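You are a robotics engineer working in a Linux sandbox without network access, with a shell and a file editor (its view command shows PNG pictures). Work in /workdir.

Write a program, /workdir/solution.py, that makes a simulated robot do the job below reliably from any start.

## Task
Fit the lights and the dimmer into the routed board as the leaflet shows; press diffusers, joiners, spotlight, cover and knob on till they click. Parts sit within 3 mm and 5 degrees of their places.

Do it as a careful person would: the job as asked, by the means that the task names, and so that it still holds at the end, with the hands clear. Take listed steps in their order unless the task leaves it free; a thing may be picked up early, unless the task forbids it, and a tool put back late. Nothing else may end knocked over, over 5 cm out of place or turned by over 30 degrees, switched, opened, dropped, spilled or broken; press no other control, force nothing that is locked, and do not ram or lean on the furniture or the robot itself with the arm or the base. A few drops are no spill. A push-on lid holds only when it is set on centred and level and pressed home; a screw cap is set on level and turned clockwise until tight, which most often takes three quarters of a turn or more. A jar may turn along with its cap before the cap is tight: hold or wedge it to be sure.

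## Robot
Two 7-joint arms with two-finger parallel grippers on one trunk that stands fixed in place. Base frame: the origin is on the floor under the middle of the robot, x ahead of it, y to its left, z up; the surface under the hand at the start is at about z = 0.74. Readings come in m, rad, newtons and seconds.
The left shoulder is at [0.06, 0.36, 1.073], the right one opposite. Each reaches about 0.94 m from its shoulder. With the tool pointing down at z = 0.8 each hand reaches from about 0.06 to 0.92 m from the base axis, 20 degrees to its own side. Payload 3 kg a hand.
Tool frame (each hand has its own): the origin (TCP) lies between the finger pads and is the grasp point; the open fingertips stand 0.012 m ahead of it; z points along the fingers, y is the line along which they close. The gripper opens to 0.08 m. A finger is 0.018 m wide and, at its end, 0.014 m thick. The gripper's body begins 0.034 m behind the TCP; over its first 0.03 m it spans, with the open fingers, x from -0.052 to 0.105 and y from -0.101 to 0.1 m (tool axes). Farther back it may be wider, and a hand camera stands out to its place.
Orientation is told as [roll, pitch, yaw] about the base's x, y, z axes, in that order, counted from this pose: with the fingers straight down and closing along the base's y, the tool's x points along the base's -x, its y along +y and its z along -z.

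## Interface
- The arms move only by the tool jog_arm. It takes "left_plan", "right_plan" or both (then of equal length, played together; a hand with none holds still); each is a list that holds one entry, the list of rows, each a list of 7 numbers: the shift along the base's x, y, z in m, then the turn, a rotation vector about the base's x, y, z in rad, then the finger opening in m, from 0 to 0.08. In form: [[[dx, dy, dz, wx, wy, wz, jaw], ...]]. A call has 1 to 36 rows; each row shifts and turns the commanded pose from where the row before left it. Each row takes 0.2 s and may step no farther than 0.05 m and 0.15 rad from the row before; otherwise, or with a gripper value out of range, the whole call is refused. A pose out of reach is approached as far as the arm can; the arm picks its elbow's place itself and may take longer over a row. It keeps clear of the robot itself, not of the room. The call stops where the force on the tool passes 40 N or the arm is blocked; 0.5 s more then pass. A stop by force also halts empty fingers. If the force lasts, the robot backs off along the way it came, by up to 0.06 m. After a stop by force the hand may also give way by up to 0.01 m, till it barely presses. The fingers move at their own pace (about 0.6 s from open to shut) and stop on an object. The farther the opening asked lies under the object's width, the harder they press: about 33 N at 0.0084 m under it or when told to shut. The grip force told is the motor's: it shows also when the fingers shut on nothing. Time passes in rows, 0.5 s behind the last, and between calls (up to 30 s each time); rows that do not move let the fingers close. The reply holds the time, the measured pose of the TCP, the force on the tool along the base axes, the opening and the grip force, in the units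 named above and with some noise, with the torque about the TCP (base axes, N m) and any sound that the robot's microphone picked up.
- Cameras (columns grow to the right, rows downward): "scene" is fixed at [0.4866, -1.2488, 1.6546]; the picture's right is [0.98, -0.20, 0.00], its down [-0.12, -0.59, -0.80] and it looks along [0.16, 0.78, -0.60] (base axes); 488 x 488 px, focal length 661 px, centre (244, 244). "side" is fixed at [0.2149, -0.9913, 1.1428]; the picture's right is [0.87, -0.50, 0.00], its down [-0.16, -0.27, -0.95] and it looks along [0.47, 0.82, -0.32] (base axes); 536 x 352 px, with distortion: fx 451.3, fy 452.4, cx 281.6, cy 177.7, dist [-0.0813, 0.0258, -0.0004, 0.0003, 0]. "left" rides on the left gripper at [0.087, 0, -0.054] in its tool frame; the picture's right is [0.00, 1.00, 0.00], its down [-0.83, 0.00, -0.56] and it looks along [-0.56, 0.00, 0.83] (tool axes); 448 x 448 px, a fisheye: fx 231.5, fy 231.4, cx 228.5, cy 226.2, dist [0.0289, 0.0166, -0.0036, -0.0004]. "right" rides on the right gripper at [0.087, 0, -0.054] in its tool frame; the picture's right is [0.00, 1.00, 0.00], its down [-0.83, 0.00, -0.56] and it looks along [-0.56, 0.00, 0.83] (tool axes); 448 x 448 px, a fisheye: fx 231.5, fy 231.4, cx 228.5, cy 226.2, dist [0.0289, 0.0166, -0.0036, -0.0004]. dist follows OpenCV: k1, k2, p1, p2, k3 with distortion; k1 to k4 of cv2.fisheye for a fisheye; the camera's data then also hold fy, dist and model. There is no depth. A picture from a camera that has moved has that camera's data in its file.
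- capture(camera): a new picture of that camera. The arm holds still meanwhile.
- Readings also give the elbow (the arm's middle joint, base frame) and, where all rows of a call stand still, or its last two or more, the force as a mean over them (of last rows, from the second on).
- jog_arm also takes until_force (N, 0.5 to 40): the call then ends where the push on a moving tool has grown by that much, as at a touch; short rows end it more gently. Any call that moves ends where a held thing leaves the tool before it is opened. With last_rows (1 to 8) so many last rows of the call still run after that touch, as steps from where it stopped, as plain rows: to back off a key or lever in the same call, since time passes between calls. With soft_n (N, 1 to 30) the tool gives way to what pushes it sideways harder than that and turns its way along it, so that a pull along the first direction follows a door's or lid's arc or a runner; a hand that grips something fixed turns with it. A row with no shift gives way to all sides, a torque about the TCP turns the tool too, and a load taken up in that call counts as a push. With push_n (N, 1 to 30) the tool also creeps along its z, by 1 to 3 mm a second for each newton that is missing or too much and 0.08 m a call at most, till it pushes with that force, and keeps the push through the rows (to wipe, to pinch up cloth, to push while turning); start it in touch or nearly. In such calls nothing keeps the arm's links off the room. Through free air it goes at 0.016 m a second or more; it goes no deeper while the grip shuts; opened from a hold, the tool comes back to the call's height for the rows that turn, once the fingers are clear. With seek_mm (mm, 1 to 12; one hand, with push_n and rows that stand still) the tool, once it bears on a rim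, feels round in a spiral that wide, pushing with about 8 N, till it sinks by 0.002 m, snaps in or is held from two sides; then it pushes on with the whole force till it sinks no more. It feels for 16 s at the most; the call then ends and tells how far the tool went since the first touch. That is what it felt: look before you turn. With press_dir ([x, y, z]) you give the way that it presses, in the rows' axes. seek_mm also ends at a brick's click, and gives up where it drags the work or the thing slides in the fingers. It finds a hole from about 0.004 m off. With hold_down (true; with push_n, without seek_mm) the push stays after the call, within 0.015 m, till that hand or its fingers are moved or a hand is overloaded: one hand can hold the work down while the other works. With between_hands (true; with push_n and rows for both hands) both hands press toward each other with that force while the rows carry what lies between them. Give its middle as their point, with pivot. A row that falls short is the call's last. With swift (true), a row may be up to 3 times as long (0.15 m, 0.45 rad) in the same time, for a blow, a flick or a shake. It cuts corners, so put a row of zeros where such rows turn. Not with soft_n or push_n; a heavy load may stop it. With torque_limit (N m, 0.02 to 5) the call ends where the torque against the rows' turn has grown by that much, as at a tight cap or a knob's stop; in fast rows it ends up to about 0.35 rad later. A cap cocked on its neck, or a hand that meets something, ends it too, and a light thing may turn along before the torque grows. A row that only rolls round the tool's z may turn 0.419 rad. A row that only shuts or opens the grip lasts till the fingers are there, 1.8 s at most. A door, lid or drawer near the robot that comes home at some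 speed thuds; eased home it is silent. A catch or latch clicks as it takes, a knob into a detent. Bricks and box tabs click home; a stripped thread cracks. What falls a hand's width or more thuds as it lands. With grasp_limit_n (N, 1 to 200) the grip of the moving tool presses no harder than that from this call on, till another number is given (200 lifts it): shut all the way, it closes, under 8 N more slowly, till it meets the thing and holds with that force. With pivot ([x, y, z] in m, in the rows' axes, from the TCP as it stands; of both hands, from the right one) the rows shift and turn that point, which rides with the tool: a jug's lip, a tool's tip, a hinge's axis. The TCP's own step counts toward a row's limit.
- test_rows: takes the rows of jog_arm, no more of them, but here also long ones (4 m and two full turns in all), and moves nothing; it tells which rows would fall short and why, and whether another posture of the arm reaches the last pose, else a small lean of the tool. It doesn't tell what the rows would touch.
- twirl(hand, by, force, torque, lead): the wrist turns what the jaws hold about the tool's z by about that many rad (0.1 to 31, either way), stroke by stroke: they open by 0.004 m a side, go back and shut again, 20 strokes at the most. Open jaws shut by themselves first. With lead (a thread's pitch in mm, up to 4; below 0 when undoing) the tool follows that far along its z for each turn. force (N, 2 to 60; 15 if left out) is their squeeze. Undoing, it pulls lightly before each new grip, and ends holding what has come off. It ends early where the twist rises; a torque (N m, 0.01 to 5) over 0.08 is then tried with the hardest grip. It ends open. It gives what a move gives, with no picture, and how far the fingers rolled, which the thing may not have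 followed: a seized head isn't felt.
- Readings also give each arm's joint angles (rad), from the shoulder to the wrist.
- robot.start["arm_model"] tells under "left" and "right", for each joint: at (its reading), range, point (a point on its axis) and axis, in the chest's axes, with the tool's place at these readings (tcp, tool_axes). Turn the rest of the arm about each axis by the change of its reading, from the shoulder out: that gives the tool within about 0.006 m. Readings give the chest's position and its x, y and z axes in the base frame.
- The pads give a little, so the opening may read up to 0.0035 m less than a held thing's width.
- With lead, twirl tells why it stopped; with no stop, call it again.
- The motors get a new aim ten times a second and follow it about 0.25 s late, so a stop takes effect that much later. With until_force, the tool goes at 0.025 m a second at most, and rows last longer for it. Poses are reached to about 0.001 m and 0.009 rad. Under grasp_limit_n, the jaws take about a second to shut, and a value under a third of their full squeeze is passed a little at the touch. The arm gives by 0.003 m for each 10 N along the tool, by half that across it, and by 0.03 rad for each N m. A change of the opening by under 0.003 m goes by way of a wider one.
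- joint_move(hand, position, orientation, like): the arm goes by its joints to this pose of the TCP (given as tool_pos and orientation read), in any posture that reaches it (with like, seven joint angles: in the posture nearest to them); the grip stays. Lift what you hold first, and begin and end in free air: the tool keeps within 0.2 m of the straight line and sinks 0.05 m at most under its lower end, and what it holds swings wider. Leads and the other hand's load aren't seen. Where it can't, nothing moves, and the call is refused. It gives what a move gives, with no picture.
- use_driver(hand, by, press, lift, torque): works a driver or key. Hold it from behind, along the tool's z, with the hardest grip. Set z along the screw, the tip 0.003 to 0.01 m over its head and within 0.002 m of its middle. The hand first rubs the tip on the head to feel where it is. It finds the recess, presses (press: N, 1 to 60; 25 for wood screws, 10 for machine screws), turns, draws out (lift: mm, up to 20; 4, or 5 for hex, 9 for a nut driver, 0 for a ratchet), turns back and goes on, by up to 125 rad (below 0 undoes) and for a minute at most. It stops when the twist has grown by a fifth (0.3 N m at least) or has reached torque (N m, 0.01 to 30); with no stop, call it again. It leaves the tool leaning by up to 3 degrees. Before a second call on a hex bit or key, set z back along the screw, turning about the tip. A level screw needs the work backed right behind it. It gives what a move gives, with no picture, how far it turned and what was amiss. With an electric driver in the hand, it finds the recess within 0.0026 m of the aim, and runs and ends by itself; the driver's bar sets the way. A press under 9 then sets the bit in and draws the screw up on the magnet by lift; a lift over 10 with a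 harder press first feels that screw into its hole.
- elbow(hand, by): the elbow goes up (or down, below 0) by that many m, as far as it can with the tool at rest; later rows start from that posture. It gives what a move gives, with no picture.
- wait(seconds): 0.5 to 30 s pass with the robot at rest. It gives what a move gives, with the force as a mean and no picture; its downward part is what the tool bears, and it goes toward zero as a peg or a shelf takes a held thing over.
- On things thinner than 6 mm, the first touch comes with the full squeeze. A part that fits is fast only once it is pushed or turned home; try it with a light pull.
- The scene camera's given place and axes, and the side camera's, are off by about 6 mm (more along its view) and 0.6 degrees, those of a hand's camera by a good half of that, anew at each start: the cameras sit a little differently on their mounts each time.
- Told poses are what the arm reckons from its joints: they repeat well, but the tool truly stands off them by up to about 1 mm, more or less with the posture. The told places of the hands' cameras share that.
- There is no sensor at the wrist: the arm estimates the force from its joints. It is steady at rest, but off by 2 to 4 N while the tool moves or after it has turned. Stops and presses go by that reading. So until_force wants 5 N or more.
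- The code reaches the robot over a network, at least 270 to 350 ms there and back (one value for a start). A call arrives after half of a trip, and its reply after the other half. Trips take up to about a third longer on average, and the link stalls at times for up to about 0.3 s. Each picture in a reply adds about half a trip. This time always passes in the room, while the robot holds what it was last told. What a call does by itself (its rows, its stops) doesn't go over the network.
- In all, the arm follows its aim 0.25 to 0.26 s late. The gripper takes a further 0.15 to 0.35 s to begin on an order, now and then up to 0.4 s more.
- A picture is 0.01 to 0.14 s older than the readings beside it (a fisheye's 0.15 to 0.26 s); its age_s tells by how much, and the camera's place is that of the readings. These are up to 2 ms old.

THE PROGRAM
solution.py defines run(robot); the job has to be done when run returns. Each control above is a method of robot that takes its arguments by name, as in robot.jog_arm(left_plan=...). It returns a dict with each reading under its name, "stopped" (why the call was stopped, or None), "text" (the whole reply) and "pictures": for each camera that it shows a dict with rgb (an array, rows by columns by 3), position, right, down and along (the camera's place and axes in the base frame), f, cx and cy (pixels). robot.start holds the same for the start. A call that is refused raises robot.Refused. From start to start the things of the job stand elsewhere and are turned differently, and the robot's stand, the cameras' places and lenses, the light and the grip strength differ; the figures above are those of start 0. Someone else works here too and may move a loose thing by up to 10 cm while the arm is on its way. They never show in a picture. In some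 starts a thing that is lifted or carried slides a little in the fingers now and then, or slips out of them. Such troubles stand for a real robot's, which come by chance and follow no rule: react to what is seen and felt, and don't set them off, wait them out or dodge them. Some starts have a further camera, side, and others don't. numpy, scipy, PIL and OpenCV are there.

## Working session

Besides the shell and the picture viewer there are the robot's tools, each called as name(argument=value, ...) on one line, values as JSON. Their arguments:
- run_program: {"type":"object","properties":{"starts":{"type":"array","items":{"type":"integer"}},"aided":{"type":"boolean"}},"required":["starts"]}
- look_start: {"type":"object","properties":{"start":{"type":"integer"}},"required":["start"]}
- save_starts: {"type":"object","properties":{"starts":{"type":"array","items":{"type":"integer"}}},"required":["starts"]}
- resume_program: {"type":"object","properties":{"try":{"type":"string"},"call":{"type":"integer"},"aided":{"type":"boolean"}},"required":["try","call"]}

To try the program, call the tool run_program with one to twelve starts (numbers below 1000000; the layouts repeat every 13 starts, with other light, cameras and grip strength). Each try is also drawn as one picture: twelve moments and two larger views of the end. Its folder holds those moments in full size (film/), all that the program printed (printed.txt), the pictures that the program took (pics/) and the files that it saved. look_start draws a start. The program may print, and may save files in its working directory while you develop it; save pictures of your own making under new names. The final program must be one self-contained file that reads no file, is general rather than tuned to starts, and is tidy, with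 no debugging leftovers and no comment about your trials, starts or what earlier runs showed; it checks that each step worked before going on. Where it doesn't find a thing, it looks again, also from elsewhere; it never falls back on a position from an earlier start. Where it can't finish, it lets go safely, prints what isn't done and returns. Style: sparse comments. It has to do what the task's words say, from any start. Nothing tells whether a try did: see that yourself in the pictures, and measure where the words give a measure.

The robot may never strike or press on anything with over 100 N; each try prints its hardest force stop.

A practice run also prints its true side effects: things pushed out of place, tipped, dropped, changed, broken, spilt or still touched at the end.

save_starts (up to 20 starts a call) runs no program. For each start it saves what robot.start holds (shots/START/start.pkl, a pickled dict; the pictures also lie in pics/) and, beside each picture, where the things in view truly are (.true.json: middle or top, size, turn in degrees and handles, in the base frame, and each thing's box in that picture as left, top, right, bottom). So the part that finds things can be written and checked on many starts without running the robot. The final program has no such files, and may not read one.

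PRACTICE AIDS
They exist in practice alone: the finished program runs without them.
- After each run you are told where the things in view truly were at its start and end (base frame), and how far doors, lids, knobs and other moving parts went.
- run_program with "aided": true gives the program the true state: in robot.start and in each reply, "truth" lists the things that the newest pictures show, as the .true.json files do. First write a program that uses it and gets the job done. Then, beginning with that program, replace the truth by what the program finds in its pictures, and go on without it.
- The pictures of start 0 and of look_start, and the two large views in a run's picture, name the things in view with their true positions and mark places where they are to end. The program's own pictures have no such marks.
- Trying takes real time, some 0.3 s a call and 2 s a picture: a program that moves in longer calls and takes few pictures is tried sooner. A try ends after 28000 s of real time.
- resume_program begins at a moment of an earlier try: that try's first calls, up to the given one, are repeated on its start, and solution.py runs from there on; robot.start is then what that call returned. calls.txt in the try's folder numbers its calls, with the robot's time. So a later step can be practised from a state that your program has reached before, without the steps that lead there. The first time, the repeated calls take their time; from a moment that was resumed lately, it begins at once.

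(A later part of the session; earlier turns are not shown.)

```bash
cd /workdir && sed -n 1,290p src/d_*.py
```

```text
# ---------------------------------------------------------------- the arm and hand among the things

def box_points(x, y, z, pitch):
    """Points on the two faces of a box (mm, tool frame) that face down when the hand leans."""
    x, y, z = (np.linspace(low, high, int((high - low) / pitch) + 2) for low, high in (x, y, z))
    return np.r_[corners(x, y, z[-1:]), corners(x[:1], y, z)] * MM


BODY_BOXES = np.array([((-19, 19), (-102, 102), (-45, -34)), ((-27, 27), (-104, 104), (-100, -45)),
                       ((-53, -25), (-19, 19), (-93, -47)), ((25, 110), (-16, 16), (-90, -42)),
                       ((-48, 48), (-85, 85), (-130, -100))])
FINGER_BOXES = np.array([((-9, 9), (0, 13.5), (-7, 12)), ((-10, 10), (6, 19), (-22, -12)),
                         ((-11, 11), (6, 26), (-34, -22))])
BODY = np.vstack([box_points(*box, 10) for box in BODY_BOXES])
FINGER = np.vstack([box_points(*box, pitch) for box, pitch in zip(FINGER_BOXES, (4, 7, 7))])
MAX_STRETCH, TWIST_MIDDLE, TWIST_SPAN = 0.712, -0.785, 2.74
LEANS = np.array([0, 10, 20, 30, 40]) * DEG
ROOMS = np.array([0, 2, 3.5, 5.5, 8]) * MM


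def finger_points(gap):
    one = FINGER + [0, gap / 2, 0]
    return np.r_[one, one * [1, -1, 1]]


def hand_boxes(gap):
    fingers = FINGER_BOXES * MM + [[0], [gap / 2], [0]]
    boxes = np.r_[BODY_BOXES * MM, fingers, fingers * [[1], [-1], [1]]]
    return boxes.mean(2), np.ptp(boxes, axis=2) / 2


def hands_apart(gap, others, other_gap):
    """Clearance between a hand and another one, at each of the given poses in its frame (by separating axes)."""
    (middles, halves), (other_middles, other_halves) = hand_boxes(gap), hand_boxes(other_gap)
    theirs = others[:, :3, :3].swapaxes(1, 2)
    own = np.broadcast_to(np.eye(3), theirs.shape)
    crossed = np.cross(own[:, :, None], theirs[:, None]).reshape(-1, 9, 3)
    axes = unit(np.concatenate([own, theirs, crossed], 1)).swapaxes(1, 2)
    placed = other_middles @ theirs + others[:, None, :3, 3]
    apart = abs((placed @ axes)[:, None] - (middles @ axes)[:, :, None])
    apart -= (halves @ abs(axes))[:, :, None] + (other_halves @ abs(theirs @ axes))[:, None]
    return apart.max(3).min((1, 2))


def tool_at(position, heading, lean):
    """Tool poses. heading: the side that the camera is on; lean: how far the fingers swing toward that side."""
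    heading, lean = np.broadcast_arrays(heading, lean, np.asarray(position)[..., 0])[:2]
    c, s, up, out = np.cos(heading), np.sin(heading), np.cos(lean), np.sin(lean)
    tools = np.tile(np.eye(4), heading.shape + (1, 1))
    for column, axis in enumerate(([c * up, s * up, out], [s, -c, 0 * c], [c * out, s * out, -up])):
        tools[..., :3, column] = np.stack(axis, -1)
    tools[..., :3, 3] = position
    return tools


def heading_of(tool):
    return np.arctan2(tool[0, 1], -tool[1, 1])


def tip_drop(lean):
    """How far the lowest corner of a fingertip lies under the TCP."""
    return 0.012 * np.cos(lean) + 0.009 * abs(np.sin(lean))


def fingertips_on(point, heading, lean):
    """Tool poses whose fingertips bear on the point."""
    tools = tool_at(point, heading, lean)
    edge = np.multiply.outer(np.where(np.asarray(lean) > 0.03, -0.009, 0), [1, 0, 0]) + [0, 0, 0.012]
    tools[..., :3, 3] -= np.einsum("...ij,...j->...i", tools[..., :3, :3], edge)
    return tools


class Reach:
    """What a tool pose asks of one arm; side is 1 for the left arm and -1 for the right."""

    def __init__(self, shoulder, side):
        self.shoulder, self.side = np.array(shoulder), side

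    def posture(self, tools):
        """The distance from shoulder to wrist, and the angles of the last two joints."""
        x, y, z = np.einsum("...i,...ij->j...", tools[..., :3, 3] - self.shoulder, tools[..., :3, :3])
        along, across = z - 0.207, np.hypot(x, y) - 0.088
        stretch = np.hypot(along, across)
        forearm = np.arccos(np.clip((0.0476 + stretch ** 2) / (0.7856 * stretch), -1, 1)) + 0.211
        twist = wrap(self.side * np.arctan2(-y, -x) - TWIST_MIDDLE) + TWIST_MIDDLE
        return stretch, np.arctan2(across, along) - forearm, twist

    def strain(self, tools):
        """0 for easy poses, 1 at the limit of what is planned with, more beyond it."""
        stretch, bend, twist = self.posture(tools)
        return np.maximum.reduce([(stretch - MAX_STRETCH) / 0.04 + 1, (0.25 - bend) / 0.55,
                                  (abs(twist - TWIST_MIDDLE) - TWIST_SPAN) / 0.3 + 1, 0 * bend])


MAP = Grid((0.3, -0.9), (1.2, 0.8), MM)


def paint(image, points, value):
    outline = cv2.convexHull(((points[:, 1::-1] - MAP.low[::-1]) / MAP.cell * 16).round().astype(np.int32))
    cv2.fillConvexPoly(image, outline, float(value), shift=4)


class Terrain:
    """Height map of everything on the table; the hand's body keeps a wider berth than its fingers."""

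    def __init__(self, height, table):
        self.height, self.table = height, table
        self.wide = cv2.dilate(height, np.ones((13, 13), np.uint8)) + 0.004

    def sink(self, tools, points, wide=False):
        """How far the tools would have to rise for the points to clear it."""
        world = points @ tools[..., :3, :3].swapaxes(-1, -2) + tools[..., None, :3, 3]
        return ((self.wide if wide else self.height)[MAP.index(world)] - world[..., 2]).max(-1)

    def room(self, tools, width):
        """How far each finger can open from a part of that width; below 0 if the hand doesn't fit at all."""
        room, fits = np.full(len(tools), -1.0), np.flatnonzero(self.sink(tools, BODY, True) < 0)
        for extra in ROOMS:
            fits = fits[self.sink(tools[fits], finger_points(width + 2 * extra)) < -0.0005]
            room[fits] = extra
        return room


class Grips:
    """All ways to hold a part at one pose: cost by arm, by hold (lean and offset) and by heading."""

    def __init__(self, part, pose, reaches, terrain=None, least_room=0.0):
        shape = part.shape
        shares = (0, -0.1, 0.1) if shape.period < np.pi else (0, -0.1, 0.1, -0.22, 0.22)
        lean, share = corners(LEANS, shares).T[:, :, None]
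        heading = yaw_of(pose) + np.arange(0, 2 * np.pi - 0.01, shape.period or 15 * DEG)
        offset = share * (shape.length if shape.period else 0.03)
        position = np.stack(np.broadcast_arrays(offset * np.cos(heading), offset * np.sin(heading),
                                                part.tip + tip_drop(lean)), -1)
        self.pose, self.tools = pose, tool_at(pose[:3, 3] + position, heading, lean)
        strain = np.array([reach.strain(self.tools) for reach in reaches])
        self.twist = np.array([reach.posture(self.tools)[2] for reach in reaches])
        self.cost = np.where(strain > 1, np.inf, strain ** 2) + ((lean / DEG - 15) / 40) ** 2 + abs(share) * 2
        self.cost += RANDOM.random(strain.shape) * 0.3 * max(part.moves - 3, 0) if upright(pose) else np.inf
        self.room = np.full(self.tools.shape[:2], ROOMS[-1])
        if terrain:
            useful = np.isfinite(self.cost).any(0)
            self.room[useful] = terrain.room(self.tools[useful], shape.width)
            self.cost += np.where(self.room < least_room, np.inf, (1 - self.room / ROOMS[-1]) ** 2 * 1.5)


@dataclass
class Move:
    """One arm takes a part from one tool pose to another: kind is fit, set down, stand up, drag or push."""
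    cost: float
    kind: str = ""
    part: object = None
    arm: int = 0
    start: object = None
    end: object = None
    width: float = 0.0
    end_gap: float = 0.0


NO_MOVE = Move(np.inf)


def cheapest(moves):
    return min(moves, key=lambda move: move.cost, default=NO_MOVE)


def link(kind, part, first, second):
    """The best carry between two sets of grips."""
    cost = first.cost[..., None] + second.cost[..., None, :] + 0.2 * abs(first.twist[..., None] - second.twist[..., None, :])
    arm, hold, i, j = best = np.unravel_index(cost.argmin(), cost.shape)
    return Move(cost[best] + 2, kind, part, arm, first.tools[hold, i], second.tools[hold, j],
                part.shape.width, part.shape.width + 2 * second.room[hold, j])


def closing_lines(shape, pose):
    """The directions along which the fingers can close on a part, however it lies."""
    x, y, z = pose[:3, :3].T
    if shape.round:
        level = unit(np.cross(UP, z) + 1e-6 * x)
        return [line for line in turn(np.outer(np.arange(12) * 15 * DEG, z)) @ level if abs(line[2]) < 0.25]
    lines = [line for line in ([y, z] if shape.slim else [y]) if abs(line[2]) < 0.45]
    if shape.slim and not lines:
        lines = [unit(np.cross(UP, x))]
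    return lines + [x] * int(shape.length < 0.07 and abs(x[2]) < 0.45)


def grip_offsets(shape):
    return np.linspace(-1, 1, 5) * min(0.045, shape.length / 2 - 0.01) if shape.slim else np.zeros(1)


def free_grips(part, reaches, terrain, with_part):
    """The ways to pick up a part that needn't stand upright, as moves without an end."""
    shape, pose = part.shape, part.pose
    depths = [(-6, 0), (-3, 0.1)] + [(0, 0.8), (3, 2)] * int(not shape.round or abs(pose[2, 2]) > 0.7)
    for line, sign in itertools.product(closing_lines(shape, pose), (1, -1)):
        heading, slope = np.arctan2(sign * line[0], -sign * line[1]), np.arcsin(sign * line[2])
        roll = turn(flat(0, 0, 0, heading)[:3, 0] * -np.clip(slope, -15 * DEG, 15 * DEG))
        width = np.ptp(apply(pose, shape.hull) @ line)
        offsets = grip_offsets(shape) if width < shape.length / 2 else [0]
        for lean, offset in corners(np.array([-20, -10, 0, 15, 30, 40]) * DEG, offsets):
            middle = apply(pose, shape.middle + [offset, 0, 0]) + UP * tip_drop(lean)
            tools = np.array([frame(middle + UP * z * MM, roll @ tool_at(middle, heading, lean)[:3, :3]) for z, _ in depths])
            room = np.where(with_part.sink(tools, BODY, True) < 0, terrain.room(tools, width), -1)
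            costs = [cost + (1 - r / ROOMS[-1]) ** 2 * 1.5 + (r < ROOMS[2]) * 3 if r >= ROOMS[1] else np.inf
                     for r, (_, cost) in zip(room, depths)]
            tool, cost = tools[np.argmin(costs)], min(costs) + 3 * abs(slope) + 10 * abs(offset) + 0.5 * abs(lean)
            for arm, reach in enumerate(reaches):
                if np.isfinite(cost) and reach.strain(tool) <= 1:
                    yield Move(2 + cost + reach.strain(tool) ** 2, "stand up", part, arm, tool, width=width)


def between_pads(shape, hold):
    """A pose in the tool frame, centred between the pads and turned flush with them."""
    line, middle = hold[1, :3], apply(hold, shape.middle)
    faces = np.r_[np.eye(3), -np.eye(3), [unit(line * [1, 1, 0]) * shape.round]]
    face = faces[np.argmax(faces @ line)]
    rotation = hold[:3, :3] @ turn(swing(face, line) * (face @ line > np.cos(20 * DEG)))
    return frame(middle * [1, 0, 1] - rotation @ shape.middle, rotation)


def aligned(shape, hold, tool, place):
    """The tool pose, turned as little as possible, that puts the held part at the place."""
    change = yaw_of(tool @ hold) - yaw_of(place)
    change -= wrap(change, shape.period) if shape.period else 0
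    return place @ flat(0, 0, 0, change) @ inv(hold)


def stance(shape, tool, hold, gap):
    """The most upright pose in which the hand can put the held part on a table, if it would then stand up."""
    pose = tool @ hold
    axis = pose[:3, :3].T @ unit(swing(UP, pose[:3, 2]))
    for tilt in np.arange(0, 0.72 * shape.tipping, 3 * DEG):
        rest = shape.resting(turn(axis * tilt))
        hand = rest @ inv(hold)
        if (hand[2, 2] < -np.cos(42 * DEG) and apply(hand, BODY)[:, 2].min() > 0.0055
                and apply(hand, finger_points(gap + 0.007))[:, 2].min() > 0.001):
            return rest
    return None


def best_take(part, hold, gap):
    """The cost and the pose, in the part's frame, of the other hand's best upright grip on a held part."""
    shape = part.shape
    heading, lean, offset = corners(np.arange(0, 2 * np.pi - 0.01, shape.period or 15 * DEG), LEANS, grip_offsets(shape)).T
    takes = tool_at(np.c_[offset, 0 * offset, max(part.tip, 0.006) + tip_drop(lean)], heading, lean)
    ways = [frame(UP * first) @ hold @ takes @ frame(-UP * second)
            for first, second in ((0, 0), (0.02, 0), (0.045, 0), (0, 0.02), (0, 0.045))]
    apart = np.min([hands_apart(gap + 0.008, way, shape.width + 0.008) for way in ways], 0)
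    cost = np.where(apart < 0.004, np.inf, 3 * ramp(apart, 0.015, 0.004) + 0.5 * lean + 5 * abs(offset)) + ways[0][:, 2, 2] + 1
    return cost.min(), takes[cost.argmin()]


def waiting_pose(tool):
    """Where a hand stands, fingers down, before it turns toward the other one."""
    return frame(backed(tool, 0.16)[:3, 3], turn(swing(tool[:3, 2], -UP)) @ tool[:3, :3])


def meeting(reaches, between):
    """Poses of the left and the right tool for a hand-over; between: the right one in the left one's frame."""
    def cost(tools):
        return sum(reach.strain(tool) ** 2 + 2 * reach.strain(waiting_pose(tool)) ** 2 + 3 * tool[2, 2] - tool[0, 2]
                   for reach, tool in zip(reaches, tools))

    facing = turn(swing(unit(UP - between[:3, 2] + 1e-4), [0, -1, 0]))
    lefts = [frame((0.66, 0, TABLE + 0.21), turn([0, roll, 0]) @ facing) for roll in np.arange(24) * 15 * DEG]
    return min(((left, left @ between) for left in lefts), key=cost)


def route(reach, start, twist, goal, terrain, gap, load=None):
    """Waypoints up, across and down; they swing toward the shoulder where reach or tall things ask for it."""
    def bearing(tool):
        return np.arctan2(*(tool[:3, 3] - reach.shoulder)[1::-1])

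    expected = bearing(goal) - bearing(start) + reach.side * (reach.posture(goal)[2] - twist)
    spin = expected + wrap(heading_of(goal) - heading_of(start) - expected)
    tilt = rotvec(turn(-spin * UP) @ goal[:3, :3] @ start[:3, :3].T)
    shift = goal[:3, 3] - start[:3, 3]
    shares = np.linspace(0, 1, int(max(norm(shift) / 0.012, abs(spin) / 0.07, norm(tilt) / 0.04)) + 2)
    line = np.array([frame(start[:3, 3] + t * shift, turn(t * spin * UP) @ turn(t * tilt) @ start[:3, :3]) for t in shares])
    pulls = np.arange(-4, 25) * 0.01
    tools = np.repeat(line[:, None], len(pulls), 1)
    tools[..., :2, 3] += unit(reach.shoulder[:2] - line[:, None, :2, 3]) * pulls[:, None]
    low = finger_points(gap)[::3] if load is None else np.r_[finger_points(gap)[::3], load]
    lowest = (tools[..., 2, :3] @ low.T).min(-1) + tools[..., 2, 3]
    rise = np.maximum.reduce([terrain.sink(tools, BODY, True) + 0.003, terrain.sink(tools, low, True) + 0.004,
                              TABLE + 0.043 - lowest])
    needed = tools[..., 2, 3] + rise
    tools[..., 2, 3] += rise.clip(0)
```

```bash
cd /workdir && sed -n 290,600p src/d_*.py
```

```text
    tools[..., 2, 3] += rise.clip(0)
    strain = reach.strain(tools)
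    cost = 0.3 * strain ** 2 + 30 * (strain - 0.9).clip(0) + 30 * (lowest + rise - TABLE - 0.06).clip(0) * (rise > 0) + abs(pulls)
    if load is not None:
        cost += 0.5 * ~terrain.table[MAP.index(tools[..., :3, 3] - [0.04, 0, 0])]
    jump = abs(pulls[:, None] - pulls) / 0.01
    jump = np.where(jump < 2.5, 0.03 * jump ** 2, np.inf)
    total, back = np.where(pulls == 0, 0, np.inf), []
    for row in cost[1:]:
        back.append((total + jump).argmin(1))
        total = (total + jump).min(1) + row
    picks = [4]
    for previous in back[::-1]:
        picks.insert(0, previous[picks[0]])
    steps = np.arange(len(shares))
    path, needed = tools[steps, picks], needed[steps, picks]
    ridge = np.minimum(np.maximum.accumulate(needed), np.maximum.accumulate(needed[::-1])[::-1])
    path[:, 2, 3] = np.maximum(line[:, 2, 3], maximum_filter1d(ridge, 9))
    return [path[0], *path[:-1:2], path[-1], path[-1], goal]


# ---------------------------------------------------------------- the state of the table, and what to do next

RIMS = [(flat(0, -0.0815, 0), 0.057), (flat(0, 0.0949, 0, np.pi), 0.0302),
        (flat(0.1524, 0, 0, np.pi / 2), 0.0352), (flat(-0.1524, 0.012, 0, -np.pi / 2), 0.0352)]


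class Scene:
    def __init__(self, reaches):
        self.reaches, self.parts, self.board = reaches, make_parts(), None
        self.fixed = np.full(MAP.size, TABLE, np.float32)
        self.table = np.ones(MAP.size, bool)

    def add_leaflet(self, foot):
        back, side = ((MAP.points() - foot[:2, 3]) @ foot[:2, :2]).transpose(2, 0, 1)
        sheet = (abs(side) < 0.215) & (back > -0.004)
        self.fixed[sheet] = TABLE + np.minimum(0.004 + (back[sheet] + 0.004) * 2.2, 0.28)

    def known(self, without=()):
        return [part for part in self.parts if part.pose is not None and part not in without]

    def bodies(self, without=()):
        return [apply(part.pose, solid.hull) for part in self.known(without) for solid in part.shape.solids]

    def at_seat(self, part):
        """Whether a loose part lies in or on its seat, so that a push may bring it home."""
        off = inv(self.board @ part.seat) @ part.pose
        askew = abs(wrap(yaw_of(off), part.shape.period)) if part.shape.period else 0
        return norm(off[:2, 3]) < 0.0025 and off[2, 3] < part.depth + 0.002 and tilt_of(off) < 8 * DEG and askew < 3 * DEG

    def rides(self, part):
        return part.seated or rest_height(self.board, part.centre) > TABLE

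    def move_board(self, board):
        for part in self.known():
            if self.rides(part):
                part.pose = board @ inv(self.board) @ part.pose
        self.board = board

    def terrain(self, without=(), added=()):
        height = self.fixed.copy()
        if self.board is not None:
            paint(height, apply(self.board, BOARD.hull), TABLE + BOARD.height)
            for pocket in POCKETS:
                paint(height, apply(self.board, pocket_outline(*pocket)), TABLE + 0.014)
        unsure = [grown(np.array([[*part.last[:2], rest_height(self.board, part.last) + 0.04]]), 0.09)
                  for part in self.parts if part.pose is None and part.last is not None and part not in without]
        for points in sorted([*self.bodies(without), *added, *unsure], key=lambda points: points[:, 2].max()):
            paint(height, points, points[:, 2].max())
        return Terrain(np.maximum(height, self.fixed * (self.fixed > TABLE + 0.001)), self.table)

    def grips(self, part, pose, terrain):
        return Grips(part, pose, self.reaches, terrain, ROOMS[2])

    def seat_grips(self, part, terrain, board=None):
        seat = (self.board if board is None else board) @ part.seat
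        return Grips(part, shifted(seat, UP * part.let_go), self.reaches, terrain, ROOMS[1])

    def elbow_room(self, terrain, keep_out=()):
        """Distance to the nearest step, edge or thing, wherever a part could be set down."""
        height = terrain.height
        even = cv2.morphologyEx(height, cv2.MORPH_GRADIENT, np.ones((3, 3), np.uint8)) < 1e-4
        free = even & ((abs(height - TABLE) < 1e-4) & self.table | (abs(height - TABLE - BOARD.height) < 1e-4))
        free = free.astype(np.uint8)
        for points in keep_out:
            paint(free, points, 0)
        return cv2.distanceTransform(free, cv2.DIST_L2, 3) * MAP.cell

    def spots(self, shape, near, terrain, keep_out=()):
        """Free places for a part, as (cost, pose): the best of each patch of the table."""
        space = self.elbow_room(terrain, keep_out)
        outline = np.r_[loop(shape.body.size, 0)[:, :3], [[0, 0, 0]]]
        centres = corners(np.arange(0.57, 0.86, 0.008), self.board[1, 3] + np.arange(-0.45, 0.46, 0.008), (0,))
        patches = {}
        for yaw in yaw_of(self.board) + (np.arange(0, shape.period - 0.01, 30 * DEG) if shape.period else np.zeros(1)):
            clearance = space[MAP.index(centres[:, None] + apply(flat(0, 0, 0, yaw), outline))].min(1)
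            for centre, clear in zip(centres[clearance > 0.009], clearance[clearance > 0.009]):
                height = rest_height(self.board, centre)
                cost = 2 * ramp(clear, 0.035, 0.009) ** 2 + 0.8 * (height > TABLE) + norm(centre[:2] - near[:2])
                key = (*(centre[:2] // 0.05), yaw)
                if cost < patches.get(key, (np.inf,))[0]:
                    patches[key] = cost, flat(*centre[:2], height, yaw)
        return list(patches.values())

    def set_down(self, part, terrain, here, onward, keep_out=()):
        """The best move to a free place; onward prices the rest of the way from the grips there."""
        def by_way_of(cost, pose, terrain):
            there = self.grips(part, pose, terrain)
            move = link("set down", part, here, there)
            move.cost += cost + onward(there)
            return move

        if not np.isfinite(here.cost).any():
            return NO_MOVE
        spots = self.spots(part.shape, part.centre, terrain, keep_out)
        hopes = sorted((by_way_of(*spot, None).cost, k, spot) for k, spot in enumerate(spots))
        best = NO_MOVE
        for hope, _, spot in hopes[:60]:
            if hope < best.cost:
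                best = cheapest([best, by_way_of(*spot, terrain)])
        return best

    def resting_place(self, part, reach, rest, hold, gap, near):
        """Where to put down a held part that is to rest that way: its pose there, and how far the fingers may open."""
        terrain, shape = self.terrain([part]), part.shape
        seats = [grown(apply(self.board @ other.seat, other.shape.hull), 0.015) for other in self.parts]
        turns = [flat(0, 0, 0, yaw) @ rest for yaw in np.arange(0, 2 * np.pi - 0.01, shape.period or 30 * DEG)]
        spots = self.spots(shape, near, terrain, seats)
        costs, poses = zip(*((cost, spot @ turned) for cost, spot in spots for turned in turns))
        tools = np.array(poses) @ inv(hold)
        strain = reach.strain(tools)
        cost = np.array(costs) + 2 * strain ** 2 + 20 * (strain > 1) + 10 * (0.64 - tools[:, 0, 3]).clip(0)
        best = np.argsort(cost)[:400]
        room = terrain.room(tools[best], gap)
        pick = np.argmin(cost[best] + (1 - room / ROOMS[-1]) ** 2 * 3 + 10 * (room < 0))
        return poses[best[pick]], gap + 2 * max(room[pick] - 0.001, 0.002)

    def stand_up(self, part, terrain, without=()):
        """The best grip from which one hand, or the two together, can put the part down upright."""
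        best = NO_MOVE
        for move in sorted(free_grips(part, self.reaches, terrain, self.terrain(without)), key=lambda move: move.cost):
            hold = inv(move.start) @ part.pose
            rest = stance(part.shape, move.start, hold, move.width) if move.cost < best.cost else None
            if rest is not None:
                move.cost += 2 * tilt_of(rest) / part.shape.tipping
            elif move.cost + 3 < best.cost:
                move.cost += 3 + best_take(part, hold, move.width)[0]
            else:
                continue
            best = cheapest([best, move])
        return best

    def drag(self, part, terrain, onward):
        """Pulls a part that can't be gripped to where it can, with both fingertips or one of them on its top."""
        shape, best = part.shape, NO_MOVE
        top = np.r_[part.centre[:2], apply(part.pose, shape.body.hull)[:, 2].max() + 0.002 * shape.slim]
        outline = grown(apply(part.pose, shape.skin), 0.003)
        blocked = terrain.height > part.hull[:, 2].min() + 0.002
        for (arm, reach), aside in itertools.product(enumerate(self.reaches), np.array([0, 22, -22, 34, -34, 46, -46]) * MM):
            bearing, gap = np.arctan2(*(part.centre - reach.shoulder)[1::-1]), max(2 * abs(aside) - 0.014, 0)
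            depths = [-0.3] if shape is MODULE else [-0.25, 0, 0.25]
            heading, lean, depth = corners(bearing + np.arange(-45, 46, 7.5) * DEG, LEANS[2:], depths).T
            tools = fingertips_on(top, heading, lean)
            tools[:, :3, 3] += tools[:, :3, 1] * aside + np.cross(UP, tools[:, :3, 1]) * depth[:, None] * shape.width
            for direction in bearing + np.arange(75, 290, 15) * DEG:
                strain, across = np.zeros(len(tools)), abs(np.sin(direction - yaw_of(part.pose))) * shape.slim
                for length in np.arange(0, 0.2, 0.015):
                    shift = length * np.array([np.cos(direction), np.sin(direction), 0])
                    moved, pose = tools + frame(shift) - np.eye(4), shifted(part.pose, shift)
                    strain = np.maximum(strain, reach.strain(moved))
                    free = np.flatnonzero(strain < 1.1)
                    strain[free] += 9 * (np.maximum(terrain.sink(moved[free], BODY, True),
                                                    terrain.sink(moved[free], finger_points(gap)[::2], True)) > 0)
                    if strain.min() > 1.1 or length and (blocked[MAP.index(outline + shift)].any()
                                                         or not self.table[MAP.index(pose[:3, 3])]):
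                        break
                    costs = np.where(strain > 1.1, np.inf, 3 + (aside != 0) + strain - 2 * depth + across + 5 * length)
                    cost, k = costs.min(), costs.argmin()
                    if length and cost + onward(pose, None) < best.cost:
                        cost += onward(pose, terrain)
                        best = cheapest([best, Move(cost, "drag", part, arm, tools[k], moved[k], shape.width, gap)])
        return best

    def reachable(self, part, seat):
        """Prices the rest of the way for a part dragged to some pose, as if it then stood upright."""
        def onward(pose, terrain):
            standing = levelled(frame(apply(pose, part.shape.middle), pose[:3, :3]), rest_height(self.board, pose[:3, 3]))
            grips = self.grips(part, standing, terrain)
            return min(link("fit", part, grips, seat).cost, 7 + 2 * grips.cost.min())

        return onward

    def push(self, part, seat):
        arm, *best = np.unravel_index(seat.cost.argmin(), seat.cost.shape)
        return Move(seat.cost.min(), "push", part, arm, seat.tools[tuple(best)])

    def toward_seat(self, part, without=()):
        """The first move on the best way to the part's seat."""
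        terrain = self.terrain([part, *without])
        here, seat = self.grips(part, part.pose, terrain), self.seat_grips(part, terrain)
        if not np.isfinite(seat.cost).any():
            return NO_MOVE
        if self.at_seat(part) and not part.pushed:
            return self.push(part, seat)
        best = link("fit", part, here, seat)
        if best.cost > 5.5:
            best = cheapest([best, self.set_down(part, terrain, here, lambda grips: link("fit", part, grips, seat).cost)])
        if not np.isfinite(best.cost):
            best = self.stand_up(part, terrain, without)
        return best if np.isfinite(best.cost) else self.drag(part, terrain, self.reachable(part, seat))

    def out_of_the_way(self, part, keep_out, board=None):
        terrain = self.terrain([part])
        here, seat = self.grips(part, part.pose, terrain), self.seat_grips(part, None, board)
        best = self.set_down(part, terrain, here, lambda grips: min(link("fit", part, grips, seat).cost, 7 + grips.cost.min()),
                             keep_out)
        if not np.isfinite(best.cost):
            best = self.stand_up(part, terrain)
        return best if np.isfinite(best.cost) else self.drag(part, terrain, self.reachable(part, seat))

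    def next_move(self, part):
        """A move for the part itself or, failing that, for a loose part that is in its way."""
        twins = [other for other in self.known() if other.shape is part.shape and not other.seated]
        moves = {}
        for twin in twins:
            part.pose, twin.pose = twin.pose, part.pose
            moves[twin] = self.toward_seat(part)
            part.pose, twin.pose = twin.pose, part.pose
        twin = min(twins, key=lambda other: moves[other].cost)
        part.pose, twin.pose, move = twin.pose, part.pose, moves[twin]
        if np.isfinite(move.cost):
            return move
        sites = [part.hull, apply(self.board @ part.seat, part.shape.hull)]
        loose = sorted((other for other in self.known([part]) if not other.seated),
                       key=lambda other: min(distance(other.hull, site) for site in sites))
        for blockers in [[other] for other in loose[:4]] + [loose[:count] for count in (2, 3, 4)]:
            freed = self.toward_seat(part, blockers)
            if np.isfinite(freed.cost):
                way = np.r_[part.hull, part.hull + ((freed.end - freed.start)[:3, 3] if freed.kind == "drag" else 0)]
                keep_out = [grown(way, 0.02), grown(sites[1], 0.02)] + [other.hull for other in blockers]
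                move = cheapest(self.out_of_the_way(other, keep_out) for other in blockers)
                if np.isfinite(move.cost):
                    break
        return move

    def work_place(self):
        """Where to pull the board so that all its places are within easy reach."""
        board, costs = self.board, {}
        edge = MAP.low[0] + MAP.cell * self.table[:, MAP.index(board[:3, 3])[1]].argmax()
        margin = apply(board, BOARD.hull)[:, 0].min() - edge
        for pull in [0.0, *np.arange(0.025, min(margin + 0.068, 0.135), 0.015)]:
            goal = shifted(board, [-pull, 0, 0])
            costs[pull] = 10 * pull + 2 * (pull > 0) + 40 * max(0, pull - margin - 0.015) + 2.5 * len(self.in_the_way(goal))
            self.board, done = goal, []
            for part in self.parts:
                cost = self.seat_grips(part, self.terrain(self.parts, done)).cost.min((1, 2))
                nearer = int(part.shape.period != np.pi if part.pose is None else part.pose[1, 3] < 0)
                costs[pull] += min(2 * cost[nearer], 2 * cost.min() + 3, 50)
                done += [apply(goal @ part.seat, solid.hull) for solid in part.shape.solids]
            self.board = board
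        return shifted(board, [-min(costs, key=costs.get), 0, 0])

    def swept(self, goal):
        return np.r_[apply(self.board, BOARD.hull), apply(goal, BOARD.hull)]

    def in_the_way(self, goal):
        if norm(goal - self.board) < 1e-6:
            return []
        return [part for part in self.known() if not self.rides(part) and distance(part.hull, self.swept(goal)) < 0.005]
```

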